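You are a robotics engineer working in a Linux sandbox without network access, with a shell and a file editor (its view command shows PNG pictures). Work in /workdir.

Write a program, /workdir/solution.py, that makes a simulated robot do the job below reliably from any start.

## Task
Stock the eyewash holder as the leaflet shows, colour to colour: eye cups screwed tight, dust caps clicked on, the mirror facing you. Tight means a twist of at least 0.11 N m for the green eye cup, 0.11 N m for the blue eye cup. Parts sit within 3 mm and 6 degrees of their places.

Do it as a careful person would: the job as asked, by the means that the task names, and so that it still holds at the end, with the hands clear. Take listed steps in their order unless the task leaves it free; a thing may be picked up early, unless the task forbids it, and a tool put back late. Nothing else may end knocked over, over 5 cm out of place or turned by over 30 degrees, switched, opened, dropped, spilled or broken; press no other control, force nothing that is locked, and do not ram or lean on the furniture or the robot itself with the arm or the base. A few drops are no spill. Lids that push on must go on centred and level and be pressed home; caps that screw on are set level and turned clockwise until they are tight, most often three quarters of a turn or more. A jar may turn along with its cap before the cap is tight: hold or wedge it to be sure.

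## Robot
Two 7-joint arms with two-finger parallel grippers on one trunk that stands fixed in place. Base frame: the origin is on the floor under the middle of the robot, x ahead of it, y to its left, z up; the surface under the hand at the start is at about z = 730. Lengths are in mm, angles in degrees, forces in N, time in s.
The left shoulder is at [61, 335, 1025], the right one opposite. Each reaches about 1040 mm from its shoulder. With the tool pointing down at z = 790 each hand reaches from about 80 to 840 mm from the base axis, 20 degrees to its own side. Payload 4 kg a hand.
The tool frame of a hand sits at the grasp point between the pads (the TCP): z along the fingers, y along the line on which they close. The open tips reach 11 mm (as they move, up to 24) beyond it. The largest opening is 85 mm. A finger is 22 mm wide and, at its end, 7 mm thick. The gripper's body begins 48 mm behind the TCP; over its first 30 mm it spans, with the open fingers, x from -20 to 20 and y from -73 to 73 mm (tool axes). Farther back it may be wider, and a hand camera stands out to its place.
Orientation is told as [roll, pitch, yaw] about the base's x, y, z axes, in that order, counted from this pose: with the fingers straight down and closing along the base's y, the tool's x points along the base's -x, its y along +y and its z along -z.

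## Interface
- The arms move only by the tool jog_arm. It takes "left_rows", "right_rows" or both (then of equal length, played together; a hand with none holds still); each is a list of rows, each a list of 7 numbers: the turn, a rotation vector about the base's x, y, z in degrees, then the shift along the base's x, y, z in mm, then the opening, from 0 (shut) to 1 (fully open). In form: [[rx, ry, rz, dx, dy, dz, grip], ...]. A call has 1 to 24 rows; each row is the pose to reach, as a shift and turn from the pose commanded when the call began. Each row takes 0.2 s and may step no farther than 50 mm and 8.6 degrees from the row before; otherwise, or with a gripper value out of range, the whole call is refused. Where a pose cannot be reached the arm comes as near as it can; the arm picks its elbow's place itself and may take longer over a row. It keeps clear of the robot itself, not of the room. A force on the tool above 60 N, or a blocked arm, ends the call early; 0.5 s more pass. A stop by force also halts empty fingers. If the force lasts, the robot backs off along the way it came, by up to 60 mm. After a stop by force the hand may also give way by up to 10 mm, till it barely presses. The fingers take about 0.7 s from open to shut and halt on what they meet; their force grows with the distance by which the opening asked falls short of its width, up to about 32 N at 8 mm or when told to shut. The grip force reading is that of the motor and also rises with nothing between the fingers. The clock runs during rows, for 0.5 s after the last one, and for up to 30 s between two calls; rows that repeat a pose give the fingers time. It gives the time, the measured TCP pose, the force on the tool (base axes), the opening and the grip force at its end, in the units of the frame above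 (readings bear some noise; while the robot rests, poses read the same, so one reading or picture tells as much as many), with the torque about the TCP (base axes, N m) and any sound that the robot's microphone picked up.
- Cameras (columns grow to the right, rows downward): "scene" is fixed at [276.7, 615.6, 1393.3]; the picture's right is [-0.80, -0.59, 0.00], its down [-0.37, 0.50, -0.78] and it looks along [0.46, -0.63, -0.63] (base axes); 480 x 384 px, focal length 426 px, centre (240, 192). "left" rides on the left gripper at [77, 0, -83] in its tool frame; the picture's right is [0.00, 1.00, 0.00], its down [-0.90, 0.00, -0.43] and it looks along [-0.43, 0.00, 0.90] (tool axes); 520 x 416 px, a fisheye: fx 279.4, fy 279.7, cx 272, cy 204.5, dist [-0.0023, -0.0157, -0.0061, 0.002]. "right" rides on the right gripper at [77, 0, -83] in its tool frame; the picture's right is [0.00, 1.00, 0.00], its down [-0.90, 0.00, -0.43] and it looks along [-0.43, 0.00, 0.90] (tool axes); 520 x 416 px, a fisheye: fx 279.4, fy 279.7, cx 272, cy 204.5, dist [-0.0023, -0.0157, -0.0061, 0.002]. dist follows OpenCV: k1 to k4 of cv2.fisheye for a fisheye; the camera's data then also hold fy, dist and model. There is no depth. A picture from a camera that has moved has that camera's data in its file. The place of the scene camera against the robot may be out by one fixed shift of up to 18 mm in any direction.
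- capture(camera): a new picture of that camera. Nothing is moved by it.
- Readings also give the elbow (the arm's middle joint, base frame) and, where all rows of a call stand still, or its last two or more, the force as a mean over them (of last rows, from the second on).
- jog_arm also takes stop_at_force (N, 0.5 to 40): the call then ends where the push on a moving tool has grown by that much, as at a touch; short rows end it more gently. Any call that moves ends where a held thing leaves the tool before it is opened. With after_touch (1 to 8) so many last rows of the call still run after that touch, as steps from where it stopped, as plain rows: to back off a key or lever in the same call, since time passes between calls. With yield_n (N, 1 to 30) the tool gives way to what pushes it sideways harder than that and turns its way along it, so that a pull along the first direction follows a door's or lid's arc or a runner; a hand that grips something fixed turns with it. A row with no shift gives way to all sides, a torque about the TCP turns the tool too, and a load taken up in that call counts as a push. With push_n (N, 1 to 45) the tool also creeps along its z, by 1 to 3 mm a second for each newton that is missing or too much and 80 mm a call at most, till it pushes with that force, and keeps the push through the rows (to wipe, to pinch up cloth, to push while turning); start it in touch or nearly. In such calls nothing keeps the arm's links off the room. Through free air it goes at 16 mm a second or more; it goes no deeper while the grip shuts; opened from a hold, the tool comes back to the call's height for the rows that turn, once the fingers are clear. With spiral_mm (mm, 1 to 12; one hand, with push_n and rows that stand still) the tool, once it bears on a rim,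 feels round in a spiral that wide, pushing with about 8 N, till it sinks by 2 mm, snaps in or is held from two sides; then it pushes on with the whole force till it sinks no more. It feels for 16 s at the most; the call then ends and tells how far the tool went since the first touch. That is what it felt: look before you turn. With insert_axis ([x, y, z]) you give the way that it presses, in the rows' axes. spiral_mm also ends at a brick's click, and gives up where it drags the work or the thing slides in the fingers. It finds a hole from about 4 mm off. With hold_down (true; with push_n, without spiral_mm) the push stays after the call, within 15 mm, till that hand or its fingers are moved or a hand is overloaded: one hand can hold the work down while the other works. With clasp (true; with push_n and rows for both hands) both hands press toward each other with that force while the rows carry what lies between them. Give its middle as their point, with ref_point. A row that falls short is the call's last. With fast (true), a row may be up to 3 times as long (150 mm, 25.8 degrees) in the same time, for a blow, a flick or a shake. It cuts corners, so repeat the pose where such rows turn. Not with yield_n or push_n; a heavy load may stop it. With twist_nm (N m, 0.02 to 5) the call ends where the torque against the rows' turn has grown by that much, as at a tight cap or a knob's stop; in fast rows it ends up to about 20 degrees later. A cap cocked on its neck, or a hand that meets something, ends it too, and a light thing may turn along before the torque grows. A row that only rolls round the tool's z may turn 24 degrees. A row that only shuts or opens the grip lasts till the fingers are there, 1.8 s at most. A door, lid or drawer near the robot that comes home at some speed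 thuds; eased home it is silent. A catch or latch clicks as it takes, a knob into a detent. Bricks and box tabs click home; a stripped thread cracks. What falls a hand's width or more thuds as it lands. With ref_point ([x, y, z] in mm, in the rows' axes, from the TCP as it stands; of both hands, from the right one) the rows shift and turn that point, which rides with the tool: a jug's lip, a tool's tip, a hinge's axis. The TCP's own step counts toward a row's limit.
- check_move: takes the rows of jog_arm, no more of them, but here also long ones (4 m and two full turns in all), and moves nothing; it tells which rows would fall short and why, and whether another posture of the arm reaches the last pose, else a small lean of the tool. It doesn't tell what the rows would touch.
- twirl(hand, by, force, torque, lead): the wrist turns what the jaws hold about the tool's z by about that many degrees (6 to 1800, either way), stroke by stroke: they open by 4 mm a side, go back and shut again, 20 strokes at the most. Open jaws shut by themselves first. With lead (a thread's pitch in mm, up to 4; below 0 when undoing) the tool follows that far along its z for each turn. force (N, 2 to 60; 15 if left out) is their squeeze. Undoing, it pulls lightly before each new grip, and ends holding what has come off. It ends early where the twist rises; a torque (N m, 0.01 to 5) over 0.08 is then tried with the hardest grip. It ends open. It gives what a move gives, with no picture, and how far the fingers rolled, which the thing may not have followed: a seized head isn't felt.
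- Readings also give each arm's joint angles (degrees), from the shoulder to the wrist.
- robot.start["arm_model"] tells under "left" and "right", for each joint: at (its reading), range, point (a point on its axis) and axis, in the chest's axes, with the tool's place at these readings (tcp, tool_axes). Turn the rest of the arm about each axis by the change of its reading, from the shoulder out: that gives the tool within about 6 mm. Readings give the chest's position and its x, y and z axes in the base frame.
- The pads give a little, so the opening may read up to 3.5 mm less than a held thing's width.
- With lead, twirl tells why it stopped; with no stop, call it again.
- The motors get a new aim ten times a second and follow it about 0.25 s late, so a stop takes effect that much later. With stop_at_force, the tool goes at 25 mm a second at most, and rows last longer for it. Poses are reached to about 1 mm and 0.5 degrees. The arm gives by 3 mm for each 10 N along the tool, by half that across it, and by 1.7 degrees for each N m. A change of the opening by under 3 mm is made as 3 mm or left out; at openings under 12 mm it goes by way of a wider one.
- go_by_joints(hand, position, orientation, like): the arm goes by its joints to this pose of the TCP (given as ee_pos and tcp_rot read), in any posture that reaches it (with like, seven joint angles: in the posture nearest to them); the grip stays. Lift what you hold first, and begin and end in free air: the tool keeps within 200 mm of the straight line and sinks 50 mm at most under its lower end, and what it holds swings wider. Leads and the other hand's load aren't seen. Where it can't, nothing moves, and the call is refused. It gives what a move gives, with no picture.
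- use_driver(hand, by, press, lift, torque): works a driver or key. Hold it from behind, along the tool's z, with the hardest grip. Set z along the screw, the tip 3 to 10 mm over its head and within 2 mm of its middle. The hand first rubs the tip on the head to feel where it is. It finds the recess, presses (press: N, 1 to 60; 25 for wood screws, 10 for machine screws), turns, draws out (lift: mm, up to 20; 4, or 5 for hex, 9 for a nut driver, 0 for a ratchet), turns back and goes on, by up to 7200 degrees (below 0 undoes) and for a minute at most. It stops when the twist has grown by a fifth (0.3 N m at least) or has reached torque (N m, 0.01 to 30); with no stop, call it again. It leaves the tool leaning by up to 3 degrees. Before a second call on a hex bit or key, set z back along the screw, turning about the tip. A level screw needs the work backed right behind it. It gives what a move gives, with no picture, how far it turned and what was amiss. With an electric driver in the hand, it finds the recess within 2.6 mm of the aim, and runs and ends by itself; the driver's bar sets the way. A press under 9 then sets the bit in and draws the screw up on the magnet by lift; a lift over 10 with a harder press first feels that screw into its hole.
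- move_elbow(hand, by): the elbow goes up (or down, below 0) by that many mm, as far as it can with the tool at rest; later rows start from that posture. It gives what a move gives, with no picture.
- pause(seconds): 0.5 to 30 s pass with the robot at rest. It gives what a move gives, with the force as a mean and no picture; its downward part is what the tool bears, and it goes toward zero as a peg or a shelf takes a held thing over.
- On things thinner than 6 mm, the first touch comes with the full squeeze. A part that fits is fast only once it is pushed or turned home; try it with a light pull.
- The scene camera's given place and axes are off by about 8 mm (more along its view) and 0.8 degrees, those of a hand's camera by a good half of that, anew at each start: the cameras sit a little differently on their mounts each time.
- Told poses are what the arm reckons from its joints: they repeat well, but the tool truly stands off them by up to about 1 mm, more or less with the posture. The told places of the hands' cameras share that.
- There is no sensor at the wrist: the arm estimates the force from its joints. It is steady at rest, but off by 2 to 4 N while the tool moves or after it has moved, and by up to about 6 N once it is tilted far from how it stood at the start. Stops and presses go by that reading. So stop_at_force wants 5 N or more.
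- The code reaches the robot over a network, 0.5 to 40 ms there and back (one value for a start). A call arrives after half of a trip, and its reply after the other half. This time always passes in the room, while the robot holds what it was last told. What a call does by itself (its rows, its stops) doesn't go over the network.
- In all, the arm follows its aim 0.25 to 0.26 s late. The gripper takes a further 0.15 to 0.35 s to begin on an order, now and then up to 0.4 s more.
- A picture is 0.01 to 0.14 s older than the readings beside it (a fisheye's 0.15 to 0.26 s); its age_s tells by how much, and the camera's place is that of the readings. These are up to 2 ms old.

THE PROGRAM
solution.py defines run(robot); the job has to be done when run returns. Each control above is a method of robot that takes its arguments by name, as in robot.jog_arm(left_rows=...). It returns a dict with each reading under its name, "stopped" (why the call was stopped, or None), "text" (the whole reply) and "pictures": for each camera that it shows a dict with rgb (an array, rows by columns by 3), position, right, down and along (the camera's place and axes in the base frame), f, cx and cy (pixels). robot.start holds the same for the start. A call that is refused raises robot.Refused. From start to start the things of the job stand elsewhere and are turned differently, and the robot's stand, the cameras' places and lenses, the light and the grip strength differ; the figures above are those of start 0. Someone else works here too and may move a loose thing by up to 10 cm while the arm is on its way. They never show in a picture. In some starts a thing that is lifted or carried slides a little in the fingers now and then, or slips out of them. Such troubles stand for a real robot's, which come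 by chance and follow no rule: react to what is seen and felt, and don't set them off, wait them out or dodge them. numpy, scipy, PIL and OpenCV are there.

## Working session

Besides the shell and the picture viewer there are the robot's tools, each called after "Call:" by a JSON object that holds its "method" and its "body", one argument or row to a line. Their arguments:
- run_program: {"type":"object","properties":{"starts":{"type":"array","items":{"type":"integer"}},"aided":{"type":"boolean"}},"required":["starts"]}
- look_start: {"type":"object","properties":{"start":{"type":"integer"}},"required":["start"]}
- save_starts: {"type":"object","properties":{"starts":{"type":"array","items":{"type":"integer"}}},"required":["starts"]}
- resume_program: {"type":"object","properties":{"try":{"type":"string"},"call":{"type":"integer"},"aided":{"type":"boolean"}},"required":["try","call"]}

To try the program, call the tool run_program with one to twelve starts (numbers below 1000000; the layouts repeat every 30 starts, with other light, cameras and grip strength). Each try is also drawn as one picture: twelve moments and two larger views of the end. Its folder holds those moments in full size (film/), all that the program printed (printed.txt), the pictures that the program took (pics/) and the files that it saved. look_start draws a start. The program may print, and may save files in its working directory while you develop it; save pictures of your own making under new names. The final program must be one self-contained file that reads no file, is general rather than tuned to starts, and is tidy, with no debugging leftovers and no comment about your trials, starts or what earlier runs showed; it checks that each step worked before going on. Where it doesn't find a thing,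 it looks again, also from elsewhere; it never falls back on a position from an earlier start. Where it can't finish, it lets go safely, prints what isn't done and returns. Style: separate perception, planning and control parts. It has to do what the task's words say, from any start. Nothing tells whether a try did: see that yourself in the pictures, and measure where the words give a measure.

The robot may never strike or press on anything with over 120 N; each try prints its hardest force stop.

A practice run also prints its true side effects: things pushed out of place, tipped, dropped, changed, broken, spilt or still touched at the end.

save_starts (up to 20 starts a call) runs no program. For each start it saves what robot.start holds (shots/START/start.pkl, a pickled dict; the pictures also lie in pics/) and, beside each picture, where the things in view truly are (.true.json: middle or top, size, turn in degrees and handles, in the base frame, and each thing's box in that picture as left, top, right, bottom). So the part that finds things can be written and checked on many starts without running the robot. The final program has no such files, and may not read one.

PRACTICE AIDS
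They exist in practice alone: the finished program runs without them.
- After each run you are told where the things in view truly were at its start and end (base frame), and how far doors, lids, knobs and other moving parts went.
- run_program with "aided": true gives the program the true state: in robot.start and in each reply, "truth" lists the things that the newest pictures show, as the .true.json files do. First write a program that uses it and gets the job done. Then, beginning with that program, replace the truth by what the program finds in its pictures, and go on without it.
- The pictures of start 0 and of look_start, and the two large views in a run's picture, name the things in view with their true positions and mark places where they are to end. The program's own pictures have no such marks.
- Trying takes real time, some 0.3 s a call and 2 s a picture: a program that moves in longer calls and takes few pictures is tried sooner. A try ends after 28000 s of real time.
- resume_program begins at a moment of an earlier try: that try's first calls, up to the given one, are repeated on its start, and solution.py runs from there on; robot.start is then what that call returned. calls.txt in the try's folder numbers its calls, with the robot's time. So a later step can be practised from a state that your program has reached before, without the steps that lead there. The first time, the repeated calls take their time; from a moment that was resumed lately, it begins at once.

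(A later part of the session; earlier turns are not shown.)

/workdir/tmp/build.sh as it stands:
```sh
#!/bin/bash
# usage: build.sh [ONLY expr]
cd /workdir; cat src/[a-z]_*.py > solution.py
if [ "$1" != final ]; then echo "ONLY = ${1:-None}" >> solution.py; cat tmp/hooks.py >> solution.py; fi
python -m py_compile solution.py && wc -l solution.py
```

```bash
cd /workdir && cat src/d_planning.py; cat tmp/hooks.py; tmp/build.sh
```

```text
# ======================================================================================
# Planning
# ======================================================================================

@dataclass(frozen=True)
class Handling:
    """How a kind of thing is held and put in.

    The fingers close on `width`, reach down to `tips` above its foot, and have its middle line `inset`
    behind their ends.  `bearings` are the hand's headings against the thing's length (None: any).
    `lift` frees it from where it stands, and `depth` is how far it goes into its seat.
    `squeeze` is the opening that is asked for while holding it: a carton only bears a light grip.
    """
    width: float
    tips: float
    inset: float
    opening: int
    release: int
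    pitches: tuple
    bearings: tuple = None
    lift: float = 20.0
    depth: float = 0.0
    squeeze: float = 0.0

    def holds(self, width):
        """Whether fingers that stand so far apart have the thing between them."""
        return max(self.width - 4.5, self.squeeze + 1.3) < width < self.width + 2.5

    def pose(self, foot, heading, pitch):
        """The pose in which the hand holds a thing whose foot is at a point."""
        lean = math.radians(abs(pitch))
        height = self.tips + self.inset * math.cos(lean) + FINGER_WIDTH / 2 * math.sin(lean)
        return Pose(foot + UP * height, heading, pitch).backed(fingertip(self.width) - self.inset)


ALONG = (0, 180)
HANDLING = {
    HOLDER: Handling(8, 81, 15, 34, 34, (0, 15, -15, 25, -25), ALONG, lift=8),
    MIRROR: Handling(6, 106, 6, 26, 18, (0, 12, -12, 24, -24), ALONG, lift=32, depth=RAIL_RIM - HOLDER_FLOOR),
    PACK: Handling(48, 36, 14, 64, 58, (35, 42, 28, 50, 20), (90,), depth=POCKET_RIM - HOLDER_FLOOR, squeeze=44.5),
    **{kind: Handling(52, 61, 19, 74, 66, (30, 40, 20, 50), depth=WELL_RIM - HOLDER_FLOOR)
       for kind in BOTTLES.values()},
    **{kind: Handling(35.6, 17, 0, 54, 48, (0,)) for kind in CUPS.values()},
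    **{kind: Handling(42, 3, 0, 56, 54, (0,), depth=7) for kind in CAPS.values()},
    **{kind: Handling(18, 45, 12, 30, 26, (25, 18, 32, 10, 40), (90, 75, 105, 60, 120, 45, 135),
                      depth=SOCKET_RIM - HOLDER_FLOOR) for kind in PODS.values()}}

NECK_TOP, CAP_OVER_CUP = 122.0, 32.5
THREAD_TURN, THREAD_PITCH, THREAD_LENGTH = 720.0, 3.0, 6.0
LOOKING_HEIGHT = TABLE + 160

# Where to aim in turn, along and across the hand's heading; the arm sags forward a little as it comes down.
AIMS = [vec(-0.5, 0, 0), vec(-1.7, 0, 0), vec(0.7, 0, 0), vec(-0.5, 1.2, 0), vec(-0.5, -1.2, 0)]


@dataclass(frozen=True, eq=False)
class Slot:
    """Where a part belongs: its seat in the holder's frame, and the slot that it sits on, if any."""
    name: str
    kind: Kind
    seat: Frame
    base: "Slot" = None


def leaflet():
    """The slots in the order in which the leaflet fills them."""
    def slot(kind, x, y, z=HOLDER_FLOOR, base=None, number=""):
        return Slot(f"{kind.name} {number}".strip(), kind, Frame.upright(x, y, z), base)
    cup_foot = HOLDER_FLOOR + NECK_TOP - THREAD_LENGTH
    bottles = [slot(BOTTLES[colour], *at) for colour, at in WELLS.items()]
    cups = [slot(CUPS[colour], *at, cup_foot, base) for (colour, at), base in zip(WELLS.items(), bottles)]
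    caps = [slot(CAPS[colour], *at, cup_foot + CAP_OVER_CUP, base) for (colour, at), base in zip(WELLS.items(), cups)]
    pods = [slot(PODS[colour], *at, number=i + 1) for colour, row in SOCKETS.items() for i, at in enumerate(row)]
    packs = [slot(PACK, *at, number=i + 1) for i, at in enumerate(POCKETS)]
    return [*bottles, *cups, *caps, slot(MIRROR, *RAILS), *pods, *packs]


def home(hand):
    return Pose(vec(520, 330 * SIDE[hand], 1050), 0, 15)


def survey_poses(hand):
    """Poses from which a hand's camera sees its half of the table."""
    side = SIDE[hand]
    return [Pose(vec(580, 50 * side, 1040), 0, 20), Pose(vec(690, 270 * side, 1020), 0, 32), home(hand)]


def further_poses(hand):
    side = SIDE[hand]
    return [Pose(vec(470, 200 * side, 1000), 0, 10), Pose(vec(740, 100 * side, 1000), 0, 40),
            Pose(vec(720, 430 * side, 1000), 0, 35), Pose(vec(600, 380 * side, 980), 0, 15)]


def camera_at(eye, heading, pitch):
    """The pose that puts the hand's camera at a point."""
    pose = Pose(np.zeros(3), heading, pitch)
    return pose.at(eye - pose.axes @ CAMERA_IN_TOOL)


def within_range(hand, heading):
    """The same heading, counted so that the wrist can turn there."""
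    middle = -30 * SIDE[hand]
    return middle + wrap(heading - middle)


def strain(hand, pose):
    """0 for an easy pose, up to 1 at a joint's limit, and infinite beyond."""
    joints = arm_joints(hand, pose)
    if joints is None or abs(pose.heading + 30 * SIDE[hand]) > 150:
        return math.inf
    margin = min(joints[3] - 8, 2 * (142 - joints[3]), 114 - joints[5], joints[5] - 8, 170 - abs(joints[4]),
                 170 - abs(joints[6]))
    return math.inf if margin < 0 else max(0.0, 1 - margin / 20)


def drawn_in(hand, pose):
    """The pose, moved toward or away from the shoulder as far as it takes to be reached with ease."""
    outward = unit((pose.position - shoulder(hand)) * [1, 1, 0])
    options = [pose.shifted(outward * shift) for shift in (0, -15, 15, -30, 30, -50, 50, -80, 80, -120)]
    return next((option for option in options if strain(hand, option) < 0.7), pose)


@dataclass(frozen=True, eq=False)
class Load:
    """A thing in the hand, with its place in the tool frame and the pose in which it was taken."""
    kind: Kind
    grip: Frame
    source: Pose

    @staticmethod
    def taken(part, pose, tool, bearing):
        """An upright part as it sits between the fingers once they have closed on it."""
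        up = UP @ tool.axes
        axes = Pose(tool.origin, bearing, math.degrees(math.atan2(up[0], -up[2]))).axes.T
        return Load(part.kind, Frame(tool.into(part.frame.origin) * [1, 0, 1], axes), pose.at(tool.origin))

    def thing(self, tool):
        return Thing(self.kind, tool @ self.grip)

    def pose_for(self, foot, heading):
        """The pose of the hand that stands the thing upright with its foot at a point."""
        up = self.grip.axes[:, 2]
        pose = Pose(foot, heading, math.degrees(math.atan2(up[0], -up[2])))
        return pose.shifted(-pose.axes @ self.grip.origin)


@lru_cache(maxsize=None)
def hand_points(opening):
    near, far = gripper(opening).skin(4.0)[0], gripper(opening).skin(10.0)[0]
    return np.vstack([near[near[:, 2] > -60], far[far[:, 2] <= -60]])


def clearance(pose, opening, things, load=None, limit=15.0):
    """The gap between the hand with its load and the things, up to a limit."""
    points = hand_points(int(round(opening)))
    if load:
        points = np.vstack([points, load.grip.out(load.kind.skin(5.0)[0])])
    points = pose.frame.out(points)
    limit = min(limit, points[:, 2].min() - TABLE + 6)
    for thing in things:
        low = points[points[:, 2] < thing.top + limit]
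        if len(low):
            limit = thing.kind.distance(thing.frame.into(low), limit)
    return limit


def passable(hand, poses, opening, things, load, margin):
    """Whether the straight lines between some poses stay within reach and keep a margin."""
    for start, end in zip(poses, poses[1:]):
        distance, angle = start.gap(end)
        shares = np.linspace(0, 1, 2 + int(distance / 14 + angle / 8))[1:]
        steps = [start.toward(end, share) for share in shares]
        if any(strain(hand, step) > 1 for step in steps[:-1]) or any(
                clearance(step, opening, things, load, margin) < margin for step in steps):
            return False
    return True


def route(hand, start, end, opening, things, load=None):
    """Poses that lead from start to end over the things, no higher than it takes."""
    room = [clearance(pose, opening, things, load) - 2 for pose in (start, end)]
    if passable(hand, [start, end], opening, things, load, 15):
        return [end]
    lowest = min(start.position[2], end.position[2])
    for margin, height in itertools.product((18, 8), np.arange(lowest, 1060, 15)):
        up, down = (pose.raised(max(0, height - pose.position[2])) for pose in (start, end))
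        up, down = drawn_in(hand, up), drawn_in(hand, down)
        middle = drawn_in(hand, up.toward(down, 0.5))
        across = [up, down] if np.allclose(middle.position, up.toward(down, 0.5).position) else [up, middle, down]
        if (max(strain(hand, up), strain(hand, down)) <= 1
                and min(clearance(pose, opening, things, load, margin) for pose in across) >= margin
                and passable(hand, across, opening, things, load, margin)
                and passable(hand, [start, up], opening, things, load, min(8, room[0]))
                and passable(hand, [down, end], opening, things, load, min(8, room[1]))):
            poses = [start, *across, end]
            return [b for a, b in zip(poses, poses[1:]) if sum(a.gap(b)) > 0.5 or b is end]
    raise Trouble(f"the {hand} hand finds no clear way")


def grasp_cost(hand, pose, opening, things, rise):
    """How tight and how strained it is to come down to a pose from `rise` above it."""
    effort = max(strain(hand, pose), strain(hand, pose.raised(rise)))
    if effort > 1:
        return math.inf
    gap = 12.0
    for height in (0, 20, 45):
        gap = clearance(pose.raised(height), opening, things, limit=gap)
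    return math.inf if gap < 0.5 else 4 * effort + 24 / gap


@dataclass(frozen=True)
class Transfer:
    """The way to move a part: by which hand, at what pitch, and the bearings for taking and for putting."""
    hand: str
    pitch: float
    take: float
    put: float
    cost: float

    def grasp(self, part):
        heading = within_range(self.hand, part.frame.yaw + self.take)
        return HANDLING[part.kind].pose(part.frame.origin, heading, self.pitch)


def plan_transfer(hand, part, seat, things):
    """The easiest way for a hand to bring a part to a seat, or None."""
    handling = HANDLING[part.kind]

    def cost(frame, bearing, pitch, opening, rise):
        pose = handling.pose(frame.origin, within_range(hand, frame.yaw + bearing), pitch)
        return grasp_cost(hand, pose, opening, things, rise) + abs(pose.heading + 20 * SIDE[hand]) / 200

    best = None
    for rank, pitch in enumerate(handling.pitches):
        bearings = handling.bearings or range(0, 360, 15)
        put = {b: cost(seat, b, pitch, handling.release, handling.depth + 25) for b in bearings}
        take = {b: cost(part.frame, b, pitch, handling.opening, 16) for b in bearings}
        pairs = zip(bearings, bearings) if handling.bearings else [(min(take, key=take.get), min(put, key=put.get))]
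        for a, b in pairs:
            total = take[a] + put[b] + 0.4 * rank
            if total < (best.cost if best else math.inf):
                best = Transfer(hand, pitch, a, b, total)
    return best


def choose_part(parts, slot, seat, things):
    """The part to take for a slot, and how.

    The hand on the part's side is preferred; a cup is for the hand on its bottle's side.
    """
    options = []
    for part in parts:
        others = [thing for thing in things if thing is not part]
        hands = sorted(SIDE, key=lambda name: -SIDE[name] * part.frame.origin[1])
        if slot.kind in CUPS.values():
            hands = [name for name in SIDE if SIDE[name] * slot.seat.origin[0] < 0]
        transfer = next(filter(None, (plan_transfer(hand, part, seat, others) for hand in hands)), None)
        if transfer:
            options.append((transfer.cost + np.linalg.norm(part.frame.origin - seat.origin) / 40, part, transfer))
    if not options:
        raise Trouble("no hand can bring it to its place")
    return min(options, key=lambda option: option[0])[1:]


def steadying_poses(hand, bottle):
    """The poses by which a hand comes to hold a bottle from the front, under the hand that turns its cup.

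    The first one swings the fingers outward, so that the wrist stays bent while they come up.
    """
    side = SIDE[hand]
    hold = Pose(bottle.frame.origin + UP * 72, -25 * side, 58, -180 * side)
    near = hold.backed(75)
    return Pose(near.position + vec(-30, 150 * side, 80), 35 * side, 35, -130 * side), near, hold


def viewing_pose(hand, holder):
    """A pose from which a hand's camera looks into the holder from the front."""
    return drawn_in(hand, Pose(holder.frame.out(vec(0, -70, 225)), 0, 35))


def free_spot(hand, load, start, trays, things):
    """A pose near the present one that stands the load on a bare part of the table."""
    front = min(tray.frame.origin[0] for tray in trays) - TRAY.high[1] + 40
    spots = level_grid((front, 850), (-450, 451), 15.0, TABLE).reshape(-1, 3)
    gaps = np.min([(np.abs(thing.frame.into(spots) - thing.kind.middle) - thing.kind.high + thing.kind.middle)
                   [:, :2].max(1) for thing in things], 0)
    costs = np.linalg.norm(spots - start.position, axis=1) / 8 - np.minimum(gaps, 75)
    for i in np.argsort(costs):
        pose = load.pose_for(spots[i], within_range(hand, start.heading))
        if gaps[i] > load.kind.high[0] + 10 and grasp_cost(hand, pose, HANDLING[load.kind].opening, things, 50) < 7:
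            return pose
    raise Trouble("there is no room to put it down")


def footprint_gaps(places, obstacles):
    """For each place of the holder (x, y, yaw): its gap to some points on the table."""
    turn = np.radians(places[:, 2:])
    x, y = obstacles[:, 0] - places[:, :1], obstacles[:, 1] - places[:, 1:2]
    beyond = np.abs([x * np.cos(turn) + y * np.sin(turn), y * np.cos(turn) - x * np.sin(turn)])
    return (beyond - HOLDER.high[:2, None, None]).max(0).min(1)


def plan_holder_move(holder, trays, loose):
    """How to bring the holder between the trays, facing the robot: a hand and its poses.

    Gives None if it stands well already.
    """
    handling, here = HANDLING[HOLDER], vec(*holder.frame.origin[:2], holder.frame.yaw)
    obstacles = np.vstack([thing.frame.out(thing.kind.skin(14.0)[0]) for thing in (*trays, *loose)])
    obstacles = np.unique(np.round(obstacles[:, :2] / 5), axis=0) * 5
    front = min(tray.frame.origin[0] for tray in trays) - TRAY.high[1]
    wanted = vec(max(580, front + 40), np.mean([tray.frame.origin[1] for tray in trays]) / 2, -90)
    goals = wanted + level_grid((-20, 41), (-100, 101), 10.0, 0.0).reshape(-1, 3)
    merits = np.minimum(footprint_gaps(goals, obstacles), 28) - np.linalg.norm(goals - wanted, axis=1) / 5
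    goal = goals[merits.argmax()]
    if np.linalg.norm((here - goal)[:2]) < 25 and abs(wrap(here[2] + 90)) < 6:
        return None

    def gap(path):
        places = np.vstack([np.linspace(a, b, 2 + int(np.abs(b - a).max() / 8)) for a, b in zip(path, path[1:])])
        gaps = footprint_gaps(places, obstacles)
        return 30.0 if gaps.min() > 30 else gaps.min() + 0.1 * np.minimum(gaps, 30).mean() - 3

    def carry(path):
        """The least strained way of holding the plate all along a path."""
        for pitch, hand, bearing in itertools.product(handling.pitches, SIDE, handling.bearings):
            turned = within_range(hand, here[2] + bearing) - here[2]
            way = [handling.pose(Frame.upright(x, y, TABLE, yaw).out(vec(0, np.mean(PLATE), 0)), yaw + turned, pitch)
                   for x, y, yaw in path]
            if all(strain(hand, pose.raised(40)) <= 1 for pose in way):
                effort = max(strain(hand, a.toward(b, share).raised(rise)) for a, b in zip(way, way[1:])
                             for share in np.linspace(0, 1, 7) for rise in (0, 40))
                yield 8 * effort + abs(pitch) / 8, hand, way

    short_way, paths = wrap(-90 - here[2]), []
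    pivots = level_grid((goal[0] - 20, here[0] + 41), (goal[1] - 80, goal[1] + 81), 20.0, 0.0).reshape(-1, 3)
    for turn in (short_way, short_way - math.copysign(360, short_way)):
        end = vec(*goal[:2], here[2] + turn)
        paths += [[here, end]] + [[here, vec(x, y, here[2]), vec(x, y, end[2]), end]
                                  for x, y, _ in (here, goal, *pivots)]
    gaps = [gap(path) for path in paths]
    costs = [np.linalg.norm(np.diff(path, axis=0), axis=1).sum() / 60 - room for path, room in zip(paths, gaps)]
    best = (math.inf, None, None)
    for i in np.argsort(costs):
        if gaps[i] > 2 and costs[i] < best[0] - 3:
            for effort, hand, way in sorted(carry(paths[i]), key=lambda option: option[0]):
                if costs[i] + effort < best[0] and passable(hand, way, handling.opening, loose, None, 8):
                    best = (costs[i] + effort, hand, way)
    if best[1] is None:
        raise Trouble("there is no room to turn the holder")
    return best[1:]


# ---- development hooks
import pickle as _pk, time as _time, traceback as _tb
np.set_printoptions(suppress=True, precision=1, linewidth=200)
cv2.setNumThreads(1)
_LOG = dict(views=[], n=0, job=None, lines=[])
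def _say(*a):
    j = _LOG['job']
    _LOG['lines'].append(f"[{_LOG['n']} t={j.link.readings.get('time', 0):.0f} v{len(_LOG['views']) - 1}] " + ' '.join(str(x) for x in a))
def _wrap(owner, name, after):
    f = getattr(owner, name) if not isinstance(owner, dict) else owner[name]
    def g(*a, **k):
        r = f(*a, **k); after(r, *a, **k); return r
    if isinstance(owner, dict): owner[name] = g
    else: setattr(owner, name, g)
def _plain(t): return (t.kind.name, t.frame.origin, t.frame.axes)
def _called(r, link, tool, **k):
    _LOG['n'] += 1
    for h in _LOG['job'].hands.values() if hasattr(_LOG['job'], 'hands') else ():
        if f'{h.name}_rows' in k or k.get('hand') == h.name:
            _LOG.setdefault('joints', []).append(f"{_LOG['n']} {tool[:3]} {h.name} {h.frame.origin.round()} {vec(*h.reading('tcp_rot')).round()} J {vec(*h.reading('joint angles')).round()} E {vec(*h.reading('elbow')).round()}")
    if r.get('heard') or (r.get('stopped') and 'stop_at_force' not in k): _say('CALL', tool, r.get('stopped'), r.get('heard'))
    elif r.get('stopped') and 'as much as was asked' not in r['stopped']: _say('CALL', tool, r.get('stopped'))
def _looked(v, hand):
    _LOG['n'] += 1; sc = _LOG['job'].scene; _LOG['last'] = v
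    _LOG['views'].append(dict({k: x for k, x in v.lens.items() if k != 'rgb'}, hand=hand.name, tool=(v.tool.origin, v.tool.axes), width=hand.width, mount=hand.camera.mount, grey=hand.camera.grey,
        things=[_plain(t) for t in sc.things()], load=hand.load and _plain(hand.load.thing(v.tool)), truth=_LOG.get('truth')))
    if hand.load and _LOG.get('truth'):
        th = hand.load.thing(v.tool); t = min(_LOG['truth'], key=lambda t: np.linalg.norm(vec(*t['centre']) - th.middle))
        d = (vec(*t['centre']) - th.middle); _say('  TRUE', t['name'], 'off(tool)', d @ v.tool.axes, 'dz %.1f' % d[2], 'tilt', t['tilt'], 'w', hand.width)
_wrap(Link, 'call', _called); _wrap(Hand, 'look', _looked)
_follow = Scene.follow
def _f(self, view, thing, hiding=()):
    b = thing.frame; m = measure(view, thing, [*self.things(thing, *self.trays), *hiding]); r = _follow(self, view, thing, hiding)
    _say('  follow', thing.kind.name, r, 'score %.2f sight %.2f' % (m.score, m.in_sight), thing.frame.origin, 'd', (thing.frame.origin - b.origin)[:2], 'yaw %.1f' % thing.frame.yaw); return r
Scene.follow = _f
_wrap(Job, 'look_while_holding', lambda r, *a: _say('  inhand', r))
_wrap(globals(), 'calibrate', lambda r, views: _say('calibrate', len(views), r[0], 'misfit %.2f' % r[1]))
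_wrap(globals(), 'choose_part', lambda r, *a: _say('choose', r[0].kind.name, r[0].frame.origin, r[1]))
_wrap(Job, 'survey', lambda r, j, *a: _say('survey', [(t.kind.name, t.frame.origin[:2].round().tolist(), round(t.frame.yaw), round(t.score, 2)) for t in j.scene.things()]))
_wrap(Hand, 'feel', lambda r, h, p, force=6: _say('  feel', h.name, r, 'target', p.position, 'at', h.frame.origin, 'F', h.reading('force')))
_wrap(Hand, 'grip', lambda r, h, o: _say('  grip', h.name, o, '->', r))
_wrap(Hand, 'bring', lambda r, h, pt, t: _say('  bring miss', (t - h.frame.out(pt))[:2], 'cmd-meas', h.pose.position - h.frame.origin))
_wrap(Hand, 'screw', lambda r, h, *a: _say('  screw', r, h.frame.origin))
_wrap(Hand, 'press', lambda r, h, *a: _say('  press done', h.frame.origin))
_print = print
def print(*a):
    _say('PRINT', *a)
    if 'in place' not in str(a[0]):
        _print(*a); _LOG['troubles'] = _LOG.get('troubles', 0) + 1
        if _LOG['troubles'] > 6: raise RuntimeError('too many troubles')
_init = Job.__init__
class _Robot:
    def __init__(self, r): self._r = r
    def __getattr__(self, k): return getattr(self._r, k)
    def capture(self, **k):
        r = self._r.capture(**k); _LOG['truth'] = r.get('truth'); return r
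def _confirm(self, hand, slot):
    _c(self, hand, slot); v = _LOG['last']; t = self.scene.stocked[slot]; m = measure(v, t, self.scene.things(t, *self.scene.trays), span=3)
    _say('  confirm score %.2f sight %.2f' % (m.score, m.in_sight), (m.frame.origin - self.seat(slot).origin)[:2])
_wrap(Scene, 'misses', lambda r, sc, v, t: (lambda m: _say('  inspect', t.kind.name, 'score %.2f sight %.2f' % (m.score, m.in_sight), r))(measure(v, t, sc.things(t, *sc.trays), span=3)))
_wrap(Hand, 'take_posture', lambda r, h, p: _say('  posture', h.name))
def _i(self, robot): robot = _Robot(robot); _LOG['job'] = self; _init(self, robot); self.slots = [s for i, s in enumerate(self.slots) if ONLY is None or i in ONLY]
Job.__init__ = _i
_run = run
def run(robot):
    t0 = _time.process_time()
    try: _run(robot)
    except Exception: _say(_tb.format_exc()); _print(_tb.format_exc()[-200:])
    _print('time', _LOG['job'].link.readings.get('time'), 'cpu %.0f' % (_time.process_time() - t0))
    open('joints.txt', 'w').write('\n'.join(_LOG.get('joints', [])))
    open('log.txt', 'w').write('\n'.join(_LOG['lines'])); _pk.dump(_LOG['views'], open('views.pkl', 'wb'))
1974 solution.py
```

Call:
{"method": "run_program", "body": {
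  "starts": [9,13,14,22,23,24],
  "aided": true
}}

```text
start 9: the program ran to its end; ended at 898 s after 594 calls; force stops 0; side effects: none; picture: runs/027_start9/film.png
truly, at the start (base frame, mm): eyewash holder middle [633.0, -23.0, 786.0], turned -4.0 degrees; green eyewash bottle middle [764.0, 239.0, 795.0], turned -59.0 degrees; pink pod middle [508.0, 283.0, 775.0], turned -96.0 degrees; pink pod middle [513.0, 333.0, 775.0], turned -96.0 degrees; pink pod middle [558.0, 278.0, 775.0], turned -96.0 degrees; pink pod middle [562.0, 328.0, 775.0], turned -96.0 degrees; eye pad pack middle [618.0, 300.0, 765.0], turned -96.0 degrees; blue eyewash bottle middle [762.0, -261.0, 795.0], turned -129.0 degrees; yellow pod middle [481.0, -399.0, 775.0], turned -89.0 degrees; yellow pod middle [482.0, -449.0, 775.0], turned -89.0 degrees; yellow pod middle [531.0, -398.0, 775.0], turned -89.0 degrees; yellow pod middle [532.0, -448.0, 775.0], turned -89.0 degrees; eye pad pack middle [589.0, -425.0, 765.0], turned -89.0 degrees; mirror middle [675.0, 300.0, 793.0], turned -96.0 degrees; green eye cup middle [583.0, 205.0, 755.0], turned -96.0 degrees; green dust cap middle [509.0, 216.0, 743.0], turned -96.0 degrees
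truly, at the end (base frame, mm): eyewash holder middle [581.0, -29.0, 786.0], turned -89.0 degrees; green eyewash bottle middle [597.0, 84.0, 803.0], turned -12.0 degrees; pink pod middle [536.0, -83.0, 779.0], turned -89.0 degrees; pink pod middle [535.0, -47.0, 779.0], turned -89.0 degrees; pink pod middle [535.0, 25.0, 779.0], turned -89.0 degrees; pink pod middle [535.0, -11.0, 779.0], turned -89.0 degrees; eye pad pack middle [534.0, 83.0, 769.0], turned -89.0 degrees; blue eyewash bottle middle [599.0, -141.0, 803.0], turned -171.0 degrees; yellow pod middle [576.0, -82.0, 779.0], turned -89.0 degrees; yellow pod middle [575.0, 25.0, 779.0], turned -89.0 degrees; yellow pod middle [575.0, -11.0, 779.0], turned -90.0 degrees; yellow pod middle [576.0, -47.0, 779.0], turned -89.0 degrees; eye pad pack middle [537.0, -141.0, 769.0], turned -89.0 degrees; mirror middle [626.0, -28.0, 797.0], turned -89.0 degrees; green eye cup middle [597.0, 84.0, 875.0], turned -88.0 degrees; green dust cap middle [597.0, 84.0, 896.0], turned -44.0 degrees
The holder is stocked.
time 898.5 cpu 43

start 13: the program ran to its end; ended at 1045 s after 717 calls; force stops 0; side effects: none; picture: runs/027_start13/film.png
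truly, at the start (base frame, mm): eyewash holder middle [633.0, -43.0, 786.0], turned -10.0 degrees; green eyewash bottle middle [752.0, 154.0, 795.0], turned 82.0 degrees; pink pod middle [496.0, 224.0, 775.0], turned -95.0 degrees; pink pod middle [500.0, 274.0, 775.0], turned -95.0 degrees; pink pod middle [546.0, 220.0, 775.0], turned -95.0 degrees; pink pod middle [550.0, 270.0, 775.0], turned -95.0 degrees; eye pad pack middle [606.0, 243.0, 765.0], turned -95.0 degrees; blue eyewash bottle middle [768.0, -252.0, 795.0], turned 162.0 degrees; yellow pod middle [497.0, -440.0, 775.0], turned -76.0 degrees; yellow pod middle [509.0, -489.0, 775.0], turned -76.0 degrees; yellow pod middle [545.0, -428.0, 775.0], turned -76.0 degrees; yellow pod middle [557.0, -476.0, 775.0], turned -76.0 degrees; eye pad pack middle [608.0, -441.0, 765.0], turned -76.0 degrees; mirror middle [663.0, 243.0, 793.0], turned -95.0 degrees; green eye cup middle [572.0, 147.0, 755.0], turned -95.0 degrees; green dust cap middle [499.0, 157.0, 743.0], turned -95.0 degrees
truly, at the end (base frame, mm): eyewash holder middle [582.0, -81.0, 786.0], turned -90.0 degrees; green eyewash bottle middle [598.0, 31.0, 803.0], turned 67.0 degrees; pink pod middle [536.0, -27.0, 779.0], turned -89.0 degrees; pink pod middle [536.0, -63.0, 779.0], turned -89.0 degrees; pink pod middle [536.0, -135.0, 779.0], turned -90.0 degrees; pink pod middle [536.0, -99.0, 779.0], turned -90.0 degrees; eye pad pack middle [536.0, 31.0, 769.0], turned -90.0 degrees; blue eyewash bottle middle [598.0, -193.0, 803.0], turned 118.0 degrees; yellow pod middle [576.0, -135.0, 779.0], turned -90.0 degrees; yellow pod middle [576.0, -27.0, 779.0], turned -90.0 degrees; yellow pod middle [576.0, -63.0, 779.0], turned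 -90.0 degrees; yellow pod middle [576.0, -99.0, 779.0], turned -90.0 degrees; eye pad pack middle [608.0, -441.0, 765.0], turned -76.0 degrees; mirror middle [626.0, -80.0, 797.0], turned -90.0 degrees; green eye cup middle [598.0, 31.0, 875.0], turned -89.0 degrees; green dust cap middle [598.0, 31.0, 896.0], turned -45.0 degrees
eye pad pack 2: the right hand finds no clear way.
eye pad pack 2: the right hand finds no clear way.
eye pad pack 2: the right hand finds no clear way.
eye pad pack 2: the right hand finds no clear way.
eye pad pack 2: the right hand finds no clear way.
eye pad pack 2: the right hand finds no clear way.
Not done: eye pad pack 2
tion.py", line 1953, in print
    if _LOG['troubles'] > 6: raise RuntimeError('too many troubles')
                             ^^^^^^^^^^^^^^^^^^^^^^^^^^^^^^^^^^^^^^^
RuntimeError: too many troubles

time 1044.8 cpu 56

start 14: the program ran to its end; ended at 908 s after 593 calls; force stops 0; side effects: none; picture: runs/027_start14/film.png
truly, at the start (base frame, mm): eyewash holder middle [683.0, -50.0, 786.0], turned 159.0 degrees; green eyewash bottle middle [822.0, 252.0, 795.0], turned 92.0 degrees; pink pod middle [547.0, 269.0, 775.0], turned -94.0 degrees; pink pod middle [550.0, 319.0, 775.0], turned -94.0 degrees; pink pod middle [597.0, 266.0, 775.0], turned -94.0 degrees; pink pod middle [600.0, 316.0, 775.0], turned -94.0 degrees; eye pad pack middle [656.0, 290.0, 765.0], turned -94.0 degrees; blue eyewash bottle middle [733.0, -354.0, 799.0], turned -175.0 degrees; yellow pod middle [564.0, -351.0, 775.0], turned -81.0 degrees; yellow pod middle [572.0, -400.0, 775.0], turned -81.0 degrees; yellow pod middle [614.0, -343.0, 775.0], turned -81.0 degrees; yellow pod middle [621.0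, -393.0, 775.0], turned -81.0 degrees; eye pad pack middle [675.0, -362.0, 765.0], turned -81.0 degrees; mirror middle [713.0, 291.0, 793.0], turned -94.0 degrees; green eye cup middle [624.0, 194.0, 755.0], turned -94.0 degrees; green dust cap middle [550.0, 203.0, 743.0], turned -94.0 degrees
truly, at the end (base frame, mm): eyewash holder middle [580.0, -29.0, 786.0], turned -90.0 degrees; green eyewash bottle middle [596.0, 82.0, 803.0], turned 105.0 degrees; pink pod middle [534.0, 25.0, 779.0], turned -90.0 degrees; pink pod middle [534.0, -47.0, 779.0], turned -90.0 degrees; pink pod middle [534.0, -83.0, 779.0], turned -90.0 degrees; pink pod middle [534.0, -11.0, 779.0], turned -90.0 degrees; eye pad pack middle [533.0, 83.0, 769.0], turned -90.0 degrees; blue eyewash bottle middle [597.0, -142.0, 803.0], turned 146.0 degrees; yellow pod middle [574.0, -83.0, 779.0], turned -89.0 degrees; yellow pod middle [573.0, 25.0, 779.0], turned -90.0 degrees; yellow pod middle [574.0, -12.0, 779.0], turned -90.0 degrees; yellow pod middle [574.0, -47.0, 779.0], turned -89.0 degrees; eye pad pack middle [535.0, -142.0, 769.0], turned -90.0 degrees; mirror middle [624.0, -29.0, 797.0], turned -90.0 degrees; green eye cup middle [596.0, 82.0, 875.0], turned -125.0 degrees; green dust cap middle [596.0, 82.0, 896.0], turned -150.0 degrees
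The holder is stocked.
time 907.5 cpu 42

start 22: the program ran to its end; ended at 878 s after 570 calls; force stops 0; side effects: none; picture: runs/027_start22/film.png
truly, at the start (base frame, mm): eyewash holder middle [682.0, -46.0, 786.0], turned 32.0 degrees; green eyewash bottle middle [827.0, 276.0, 795.0], turned -36.0 degrees; pink pod middle [551.0, 267.0, 775.0], turned -92.0 degrees; pink pod middle [552.0, 317.0, 775.0], turned -92.0 degrees; pink pod middle [601.0, 265.0, 775.0], turned -92.0 degrees; pink pod middle [602.0, 315.0, 775.0], turned -92.0 degrees; eye pad pack middle [660.0, 292.0, 765.0], turned -92.0 degrees; blue eyewash bottle middle [737.0, -392.0, 799.0], turned -78.0 degrees; yellow pod middle [572.0, -364.0, 775.0], turned -91.0 degrees; yellow pod middle [571.0, -414.0, 775.0], turned -91.0 degrees; yellow pod middle [622.0, -364.0, 775.0], turned -91.0 degrees; yellow pod middle [621.0, -414.0, 775.0], turned -91.0 degrees; eye pad pack middle [679.0, -393.0, 765.0], turned -91.0 degrees; mirror middle [716.0, 295.0, 793.0], turned -92.0 degrees; green eye cup middle [631.0, 194.0, 755.0], turned -92.0 degrees; green dust cap middle [557.0, 200.0, 743.0], turned -92.0 degrees
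truly, at the end (base frame, mm): eyewash holder middle [582.0, -23.0, 786.0], turned -90.0 degrees; green eyewash bottle middle [598.0, 89.0, 803.0], turned -21.0 degrees; pink pod middle [536.0, 31.0, 779.0], turned -89.0 degrees; pink pod middle [536.0, -41.0, 779.0], turned -90.0 degrees; pink pod middle [536.0, -77.0, 779.0], turned -82.0 degrees; pink pod middle [536.0, -5.0, 779.0], turned -83.0 degrees; eye pad pack middle [536.0, 89.0, 769.0], turned -91.0 degrees; blue eyewash bottle middle [599.0, -136.0, 803.0], turned -59.0 degrees; yellow pod middle [576.0, -77.0, 779.0], turned -98.0 degrees; yellow pod middle [576.0, 31.0, 779.0], turned -90.0 degrees; yellow pod middle [576.0, -5.0, 779.0], turned -90.0 degrees; yellow pod middle [576.0, -41.0, 779.0], turned -90.0 degrees; eye pad pack middle [536.0, -136.0, 769.0], turned -90.0 degrees; mirror middle [626.0, -22.0, 797.0], turned -90.0 degrees; green eye cup middle [598.0, 89.0, 875.0], turned -73.0 degrees; green dust cap middle [598.0, 89.0, 896.0], turned -151.0 degrees
The holder is stocked.
time 878.2 cpu 43

start 23: the program ran to its end; ended at 1242 s after 914 calls; force stops 0; side effects: none; picture: runs/027_start23/film.png
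truly, at the start (base frame, mm): eyewash holder middle [661.0, 57.0, 786.0], turned 164.0 degrees; green eyewash bottle middle [904.0, 318.0, 795.0], turned -154.0 degrees; pink pod middle [546.0, 348.0, 775.0], turned -93.0 degrees; pink pod middle [549.0, 398.0, 775.0], turned -93.0 degrees; pink pod middle [596.0, 346.0, 775.0], turned -93.0 degrees; pink pod middle [599.0, 395.0, 775.0], turned -93.0 degrees; eye pad pack middle [655.0, 370.0, 765.0], turned -93.0 degrees; blue eyewash bottle middle [820.0, -116.0, 795.0], turned -72.0 degrees; yellow pod middle [556.0, -307.0, 775.0], turned -88.0 degrees; yellow pod middle [558.0, -357.0, 775.0], turned -88.0 degrees; yellow pod middle [606.0, -306.0, 775.0], turned -88.0 degrees; yellow pod middle [608.0, -356.0, 775.0], turned -88.0 degrees; eye pad pack middle [665.0, -332.0, 765.0], turned -88.0 degrees; mirror middle [712.0, 372.0, 793.0], turned -93.0 degrees; green eye cup middle [624.0, 274.0, 755.0], turned -93.0 degrees; green dust cap middle [550.0, 282.0, 743.0], turned -93.0 degrees
truly, at the end (base frame, mm): eyewash holder middle [582.0, 10.0, 786.0], turned -90.0 degrees; green eyewash bottle middle [761.0, 121.0, 755.0], turned -90.0 degrees; pink pod middle [535.0, -44.0, 779.0], turned -89.0 degrees; pink pod middle [535.0, -8.0, 779.0], turned -91.0 degrees; pink pod middle [536.0, 64.0, 779.0], turned -90.0 degrees; pink pod middle [535.0, 28.0, 779.0], turned -98.0 degrees; eye pad pack middle [536.0, 122.0, 769.0], turned -90.0 degrees; blue eyewash bottle middle [597.0, -102.0, 803.0], turned -86.0 degrees; yellow pod middle [576.0, 64.0, 779.0], turned -90.0 degrees; yellow pod middle [575.0, -8.0, 779.0], turned -79.0 degrees; yellow pod middle [576.0, -44.0, 779.0], turned -90.0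 degrees; yellow pod middle [576.0, 28.0, 779.0], turned -80.0 degrees; eye pad pack middle [535.0, -102.0, 769.0], turned -91.0 degrees; mirror middle [625.0, 10.0, 797.0], turned -90.0 degrees; green eye cup middle [623.0, 274.0, 755.0], turned -93.0 degrees; green dust cap middle [550.0, 282.0, 743.0], turned -93.0 degrees
green bottle: it does not go in.
green bottle: none is to be seen.
green bottle: none is to be seen.
green bottle: none is to be seen.
green bottle: none is to be seen.
green bottle: none is to be seen.
Not done: green bottle, green eye cup, green dust cap
tion.py", line 1953, in print
    if _LOG['troubles'] > 6: raise RuntimeError('too many troubles')
                             ^^^^^^^^^^^^^^^^^^^^^^^^^^^^^^^^^^^^^^^
RuntimeError: too many troubles

time 1242.2 cpu 119

start 24: the program ran to its end; ended at 1063 s after 715 calls; force stops 0; side effects: none; picture: runs/027_start24/film.png
truly, at the start (base frame, mm): eyewash holder middle [673.0, -86.0, 786.0], turned 7.0 degrees; green eyewash bottle middle [889.0, 206.0, 795.0], turned 18.0 degrees; pink pod middle [561.0, 274.0, 775.0], turned -92.0 degrees; pink pod middle [563.0, 324.0, 775.0], turned -92.0 degrees; pink pod middle [611.0, 272.0, 775.0], turned -92.0 degrees; pink pod middle [613.0, 322.0, 775.0], turned -92.0 degrees; eye pad pack middle [670.0, 298.0, 765.0], turned -92.0 degrees; blue eyewash bottle middle [777.0, -238.0, 795.0], turned 151.0 degrees; yellow pod middle [581.0, -387.0, 775.0], turned -73.0 degrees; yellow pod middle [596.0, -435.0, 775.0], turned -73.0 degrees; yellow pod middle [629.0, -372.0, 775.0], turned -73.0 degrees; yellow pod middle [644.0, -420.0, 775.0], turned -73.0 degrees; eye pad pack middle [693.0, -383.0, 765.0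], turned -73.0 degrees; mirror middle [726.0, 301.0, 793.0], turned -92.0 degrees; green eye cup middle [640.0, 201.0, 755.0], turned -92.0 degrees; green dust cap middle [566.0, 208.0, 743.0], turned -92.0 degrees
truly, at the end (base frame, mm): eyewash holder middle [582.0, -21.0, 786.0], turned -90.0 degrees; green eyewash bottle middle [599.0, 91.0, 803.0], turned 33.0 degrees; pink pod middle [537.0, 33.0, 779.0], turned -90.0 degrees; pink pod middle [536.0, -39.0, 779.0], turned -90.0 degrees; pink pod middle [536.0, -75.0, 779.0], turned -90.0 degrees; pink pod middle [536.0, -3.0, 779.0], turned -90.0 degrees; eye pad pack middle [537.0, 91.0, 769.0], turned -90.0 degrees; blue eyewash bottle middle [597.0, -134.0, 803.0], turned 149.0 degrees; yellow pod middle [576.0, -76.0, 779.0], turned -91.0 degrees; yellow pod middle [577.0, 32.0, 779.0], turned -89.0 degrees; yellow pod middle [576.0, -4.0, 779.0], turned -93.0 degrees; yellow pod middle [576.0, -39.0, 779.0], turned -91.0 degrees; eye pad pack middle [693.0, -383.0, 765.0], turned -73.0 degrees; mirror middle [626.0, -22.0, 797.0], turned -90.0 degrees; green eye cup middle [599.0, 91.0, 875.0], turned -43.0 degrees; green dust cap middle [599.0, 91.0, 896.0], turned -151.0 degrees
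eye pad pack 2: the right hand finds no clear way.
eye pad pack 2: the right hand finds no clear way.
eye pad pack 2: the right hand finds no clear way.
eye pad pack 2: the right hand finds no clear way.
eye pad pack 2: the right hand finds no clear way.
eye pad pack 2: the right hand finds no clear way.
Not done: eye pad pack 2
tion.py", line 1953, in print
    if _LOG['troubles'] > 6: raise RuntimeError('too many troubles')
                             ^^^^^^^^^^^^^^^^^^^^^^^^^^^^^^^^^^^^^^^
RuntimeError: too many troubles

time 1062.7 cpu 57
```

```bash
cd /workdir; ls runs | tail -8; grep -n -B12 -A6 "no clear way" runs/027_start13/log.txt | head -70 | cut -c1-260; echo ------; grep -n -B8 -A3 "no clear way" runs/027_start24/log.txt | head -30 | cut -c1-260
```

```text
026_start8
026_start9
027_start13
027_start14
027_start22
027_start23
027_start24
027_start9
338-[529 t=818 v85]   follow holder True score 0.55 sight 0.36 [581.9 -80.8 730. ] d [0.4 0.1] yaw -89.9
339-[529 t=818 v85]   inhand True
340-[532 t=821 v86]   TRUE eye pad pack off(tool) [-0.2  0.2  0.4] dz -0.4 tilt 0 w 47.2
341-[532 t=821 v86]   follow holder True score 0.46 sight 0.28 [581.6 -81.1 730. ] d [-0.3 -0.3] yaw -89.9
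342-[532 t=821 v86]   inhand True
343-[536 t=825 v86]   bring miss [ 0.1 -0.2] cmd-meas [-0.2 -0.3 -0.5]
344-[537 t=827 v86]   feel left True target [531.   30.8 792.1] at [531.8  30.8 798. ] F [1.1, 0.5, 1.7]
345-[538 t=828 v86]   grip left 58 -> 57.6
346-[541 t=831 v87]   follow holder True score 0.49 sight 0.38 [581.6 -81.  730. ] d [0. 0.] yaw -89.9
347-[541 t=831 v87]   follow eye pad pack True score 0.93 sight 1.00 [536.2  30.7 738. ] d [-0.3 -0.2] yaw -89.7
348-[541 t=831 v87] PRINT The eye pad pack 1 is in place.
349-[541 t=831 v87] choose eye pad pack [ 606.5 -441.6  734. ] Transfer(hand='right', pitch=42, take=90, put=90, cost=np.float64(10.429720766525962))
350:[542 t=834 v87] PRINT eye pad pack 2: the right hand finds no clear way.
351-[562 t=856 v93] survey [('holder', [581.0, -82.0], -90, 1.0), ('green bottle', [599.0, 30.0], -90, 1.0), ('blue bottle', [598.0, -194.0], -90, 1.0), ('green eye cup', [599.0, 31.0], -90, 1.0), ('blue eye cup', [598.0, -194.0], -90, 1.0), ('green dust cap',
352-[562 t=856 v93] choose eye pad pack [ 606.5 -441.6  734. ] Transfer(hand='right', pitch=42, take=90, put=90, cost=np.float64(10.484612856010758))
353:[562 t=856 v93] PRINT eye pad pack 2: the right hand finds no clear way.
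354-[582 t=880 v99] survey [('holder', [581.0, -82.0], -90, 1.0), ('green bottle', [599.0, 30.0], -90, 1.0), ('blue bottle', [598.0, -194.0], -90, 1.0), ('green eye cup', [599.0, 31.0], -90, 1.0), ('blue eye cup', [597.0, -195.0], -90, 1.0), ('green dust cap',
355-[582 t=880 v99] choose eye pad pack [ 606.5 -441.6  734. ] Transfer(hand='right', pitch=42, take=90, put=90, cost=np.float64(10.494613180432749))
356:[582 t=880 v99] PRINT eye pad pack 2: the right hand finds no clear way.
357-[602 t=902 v105] survey [('holder', [581.0, -82.0], -90, 1.0), ('green bottle', [599.0, 30.0], -90, 1.0), ('blue bottle', [598.0, -194.0], -90, 1.0), ('green eye cup', [599.0, 31.0], -90, 1.0), ('blue eye cup', [598.0, -195.0], -90, 1.0), ('green dust cap'
358-[605 t=907 v106]   follow holder True score 0.53 sight 0.52 [581.9 -80.6 730. ] d [0.9 1.2] yaw -89.9
359-[609 t=914 v107]   follow holder True score 0.59 sight 0.50 [581.8 -82.3 730. ] d [-0.2 -1.6] yaw -90.0
360-[609 t=914 v107]   inspect green bottle score 0.59 sight 0.69 False
361-[609 t=914 v107]   inspect blue bottle score 0.43 sight 0.69 False
362-[609 t=914 v107]   inspect green eye cup score 0.85 sight 0.13 False
--
366-[609 t=914 v107]   inspect mirror score 0.45 sight 0.92 False
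367-[609 t=914 v107]   inspect yellow pod score 0.57 sight 0.99 False
368-[609 t=914 v107]   inspect yellow pod score 0.66 sight 0.98 False
369-[609 t=914 v107]   inspect yellow pod score 0.64 sight 0.99 False
370-[609 t=914 v107]   inspect yellow pod score 0.63 sight 0.99 False
371-[609 t=914 v107]   inspect pink pod score 0.74 sight 0.99 False
372-[609 t=914 v107]   inspect pink pod score 0.72 sight 0.99 False
373-[609 t=914 v107]   inspect pink pod score 0.72 sight 0.99 False
374-[609 t=914 v107]   inspect pink pod score 0.76 sight 0.99 False
375-[609 t=914 v107]   inspect eye pad pack score 0.97 sight 0.59 False
376-[630 t=938 v113] survey [('holder', [583.0, -80.0], -90, 1.0), ('green bottle', [600.0, 31.0], -90, 1.0), ('blue bottle', [600.0, -193.0], -90, 1.0), ('green eye cup', [600.0, 32.0], -90, 1.0), ('blue eye cup', [600.0, -193.0], -90, 1.0), ('green dust cap'
377-[630 t=938 v113] choose eye pad pack [ 606.5 -441.6  734. ] Transfer(hand='right', pitch=42, take=90, put=90, cost=np.float64(10.326342040079885))
378:[630 t=938 v113] PRINT eye pad pack 2: the right hand finds no clear way.
379-[648 t=959 v119] survey [('holder', [581.0, -82.0], -90, 1.0), ('green bottle', [599.0, 30.0], -90, 1.0), ('blue bottle', [598.0, -194.0], -90, 1.0), ('green eye cup', [598.0, 31.0], -90, 1.0), ('blue eye cup', [597.0, -195.0], -90, 1.0), ('green dust cap'
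380-[648 t=959 v119] choose eye pad pack [ 606.5 -441.6  734. ] Transfer(hand='right', pitch=42, take=90, put=90, cost=np.float64(10.501823287053128))
381:[648 t=959 v119] PRINT eye pad pack 2: the right hand finds no clear way.
382-[666 t=980 v125] survey [('holder', [581.0, -82.0], -90, 1.0), ('green bottle', [599.0, 30.0], -90, 1.0), ('blue bottle', [598.0, -194.0], -90, 1.0), ('green eye cup', [598.0, 31.0], -90, 1.0), ('blue eye cup', [598.0, -195.0], -90, 1.0), ('green dust cap'
383-[666 t=980 v125] choose eye pad pack [ 606.5 -441.6  734. ] Transfer(hand='right', pitch=42, take=90, put=90, cost=np.float64(10.489009104934892))
384:[666 t=980 v125] PRINT eye pad pack 2: the right hand finds no clear way.
385-[688 t=1005 v131] survey [('holder', [581.0, -82.0], -90, 1.0), ('green bottle', [599.0, 30.0], -90, 1.0), ('blue bottle', [597.0, -194.0], -90, 1.0), ('green eye cup', [599.0, 31.0], -90, 1.0), ('blue eye cup', [597.0, -195.0], -90, 1.0), ('green dust cap
386-[691 t=1010 v132]   follow holder True score 0.52 sight 0.51 [581.9 -80.8 730. ] d [1.  0.9] yaw -89.9
387-[696 t=1017 v133]   follow holder True score 0.50 sight 0.48 [582.  -82.2 730. ] d [ 0.1 -1.5] yaw -90.0
388-[696 t=1017 v133]   inspect green bottle score 0.52 sight 0.69 False
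389-[696 t=1017 v133]   inspect blue bottle score 0.46 sight 0.69 False
390-[696 t=1017 v133]   inspect green eye cup score 0.84 sight 0.13 False
------
353-[533 t=833 v87]   inhand True
354-[534 t=834 v87]   bring miss [ 0.1 -0.2] cmd-meas [ 0.6 -0.2 -0.3]
355-[535 t=837 v87]   feel left True target [532.2  91.1 791.7] at [532.1  91.5 796.6] F [-0.7, 0.2, 0.3]
356-[536 t=838 v87]   grip left 58 -> 57.9
357-[539 t=840 v88]   follow holder True score 0.49 sight 0.40 [581.3 -21.5 730. ] d [ 0.1 -0.2] yaw -90.4
358-[539 t=840 v88]   follow eye pad pack True score 0.97 sight 1.00 [536.8  91.1 738. ] d [-0.3  0.3] yaw -90.0
359-[539 t=840 v88] PRINT The eye pad pack 1 is in place.
360-[539 t=840 v88] choose eye pad pack [ 692.1 -381.9  734. ] Transfer(hand='right', pitch=42, take=90, put=90, cost=np.float64(9.786817478305638))
361:[540 t=843 v88] PRINT eye pad pack 2: the right hand finds no clear way.
362-[560 t=865 v94] survey [('holder', [582.0, -21.0], -91, 1.0), ('green bottle', [600.0, 91.0], -91, 1.0), ('blue bottle', [598.0, -133.0], -91, 1.0), ('green eye cup', [600.0, 91.0], -91, 1.0), ('blue eye cup', [597.0, -135.0], -91, 1.0), ('green dust cap',
363-[560 t=865 v94] choose eye pad pack [ 692.1 -381.9  734. ] Transfer(hand='right', pitch=42, take=90, put=90, cost=np.float64(9.773518353717177))
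364:[560 t=865 v94] PRINT eye pad pack 2: the right hand finds no clear way.
365-[578 t=886 v100] survey [('holder', [582.0, -21.0], -91, 1.0), ('green bottle', [601.0, 91.0], -91, 1.0), ('blue bottle', [598.0, -133.0], -91, 1.0), ('green eye cup', [600.0, 91.0], -91, 1.0), ('blue eye cup', [598.0, -134.0], -91, 1.0), ('green dust cap'
366-[578 t=886 v100] choose eye pad pack [ 692.1 -381.9  734. ] Transfer(hand='right', pitch=42, take=90, put=90, cost=np.float64(9.762152241117652))
367:[578 t=886 v100] PRINT eye pad pack 2: the right hand finds no clear way.
368-[599 t=911 v106] survey [('holder', [582.0, -21.0], -91, 1.0), ('green bottle', [601.0, 91.0], -91, 1.0), ('blue bottle', [598.0, -133.0], -91, 1.0), ('green eye cup', [600.0, 91.0], -91, 1.0), ('blue eye cup', [598.0, -134.0], -91, 1.0), ('green dust cap'
369-[602 t=916 v107]   follow holder True score 0.49 sight 0.52 [581.5 -21.2 730. ] d [-0.7 -0.1] yaw -90.4
370-[607 t=924 v108]   follow holder True score 0.46 sight 0.54 [580.4 -20.  730. ] d [-1.1  1.2] yaw -90.5
--
381-[607 t=924 v108]   inspect yellow pod score 0.59 sight 0.99 False
382-[607 t=924 v108]   inspect pink pod score 0.71 sight 1.00 False
383-[607 t=924 v108]   inspect pink pod score 0.72 sight 0.99 False
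384-[607 t=924 v108]   inspect pink pod score 0.77 sight 1.00 False
385-[607 t=924 v108]   inspect pink pod score 0.72 sight 0.99 False
386-[607 t=924 v108]   inspect eye pad pack score 0.97 sight 0.70 False
387-[626 t=950 v114] survey [('holder', [582.0, -21.0], -91, 1.0), ('green bottle', [601.0, 91.0], -91, 1.0), ('blue bottle', [598.0, -133.0], -91, 1.0), ('green eye cup', [600.0, 91.0], -91, 1.0), ('blue eye cup', [598.0, -135.0], -91, 1.0), ('green dust cap'
388-[626 t=950 v114] choose eye pad pack [ 692.1 -381.9  734. ] Transfer(hand='right', pitch=42, take=90, put=90, cost=np.float64(9.768918310871033))
389:[626 t=950 v114] PRINT eye pad pack 2: the right hand finds no clear way.
390-[646 t=975 v120] survey [('holder', [582.0, -21.0], -91, 1.0), ('green bottle', [600.0, 91.0], -91, 1.0), ('blue bottle', [598.0, -133.0], -91, 1.0), ('green eye cup', [600.0, 91.0], -91, 1.0), ('blue eye cup', [597.0, -134.0], -91, 1.0), ('green dust cap'
391-[646 t=975 v120] choose eye pad pack [ 692.1 -381.9  734. ] Transfer(hand='right', pitch=42, take=90, put=90, cost=np.float64(9.768628983900088))
```

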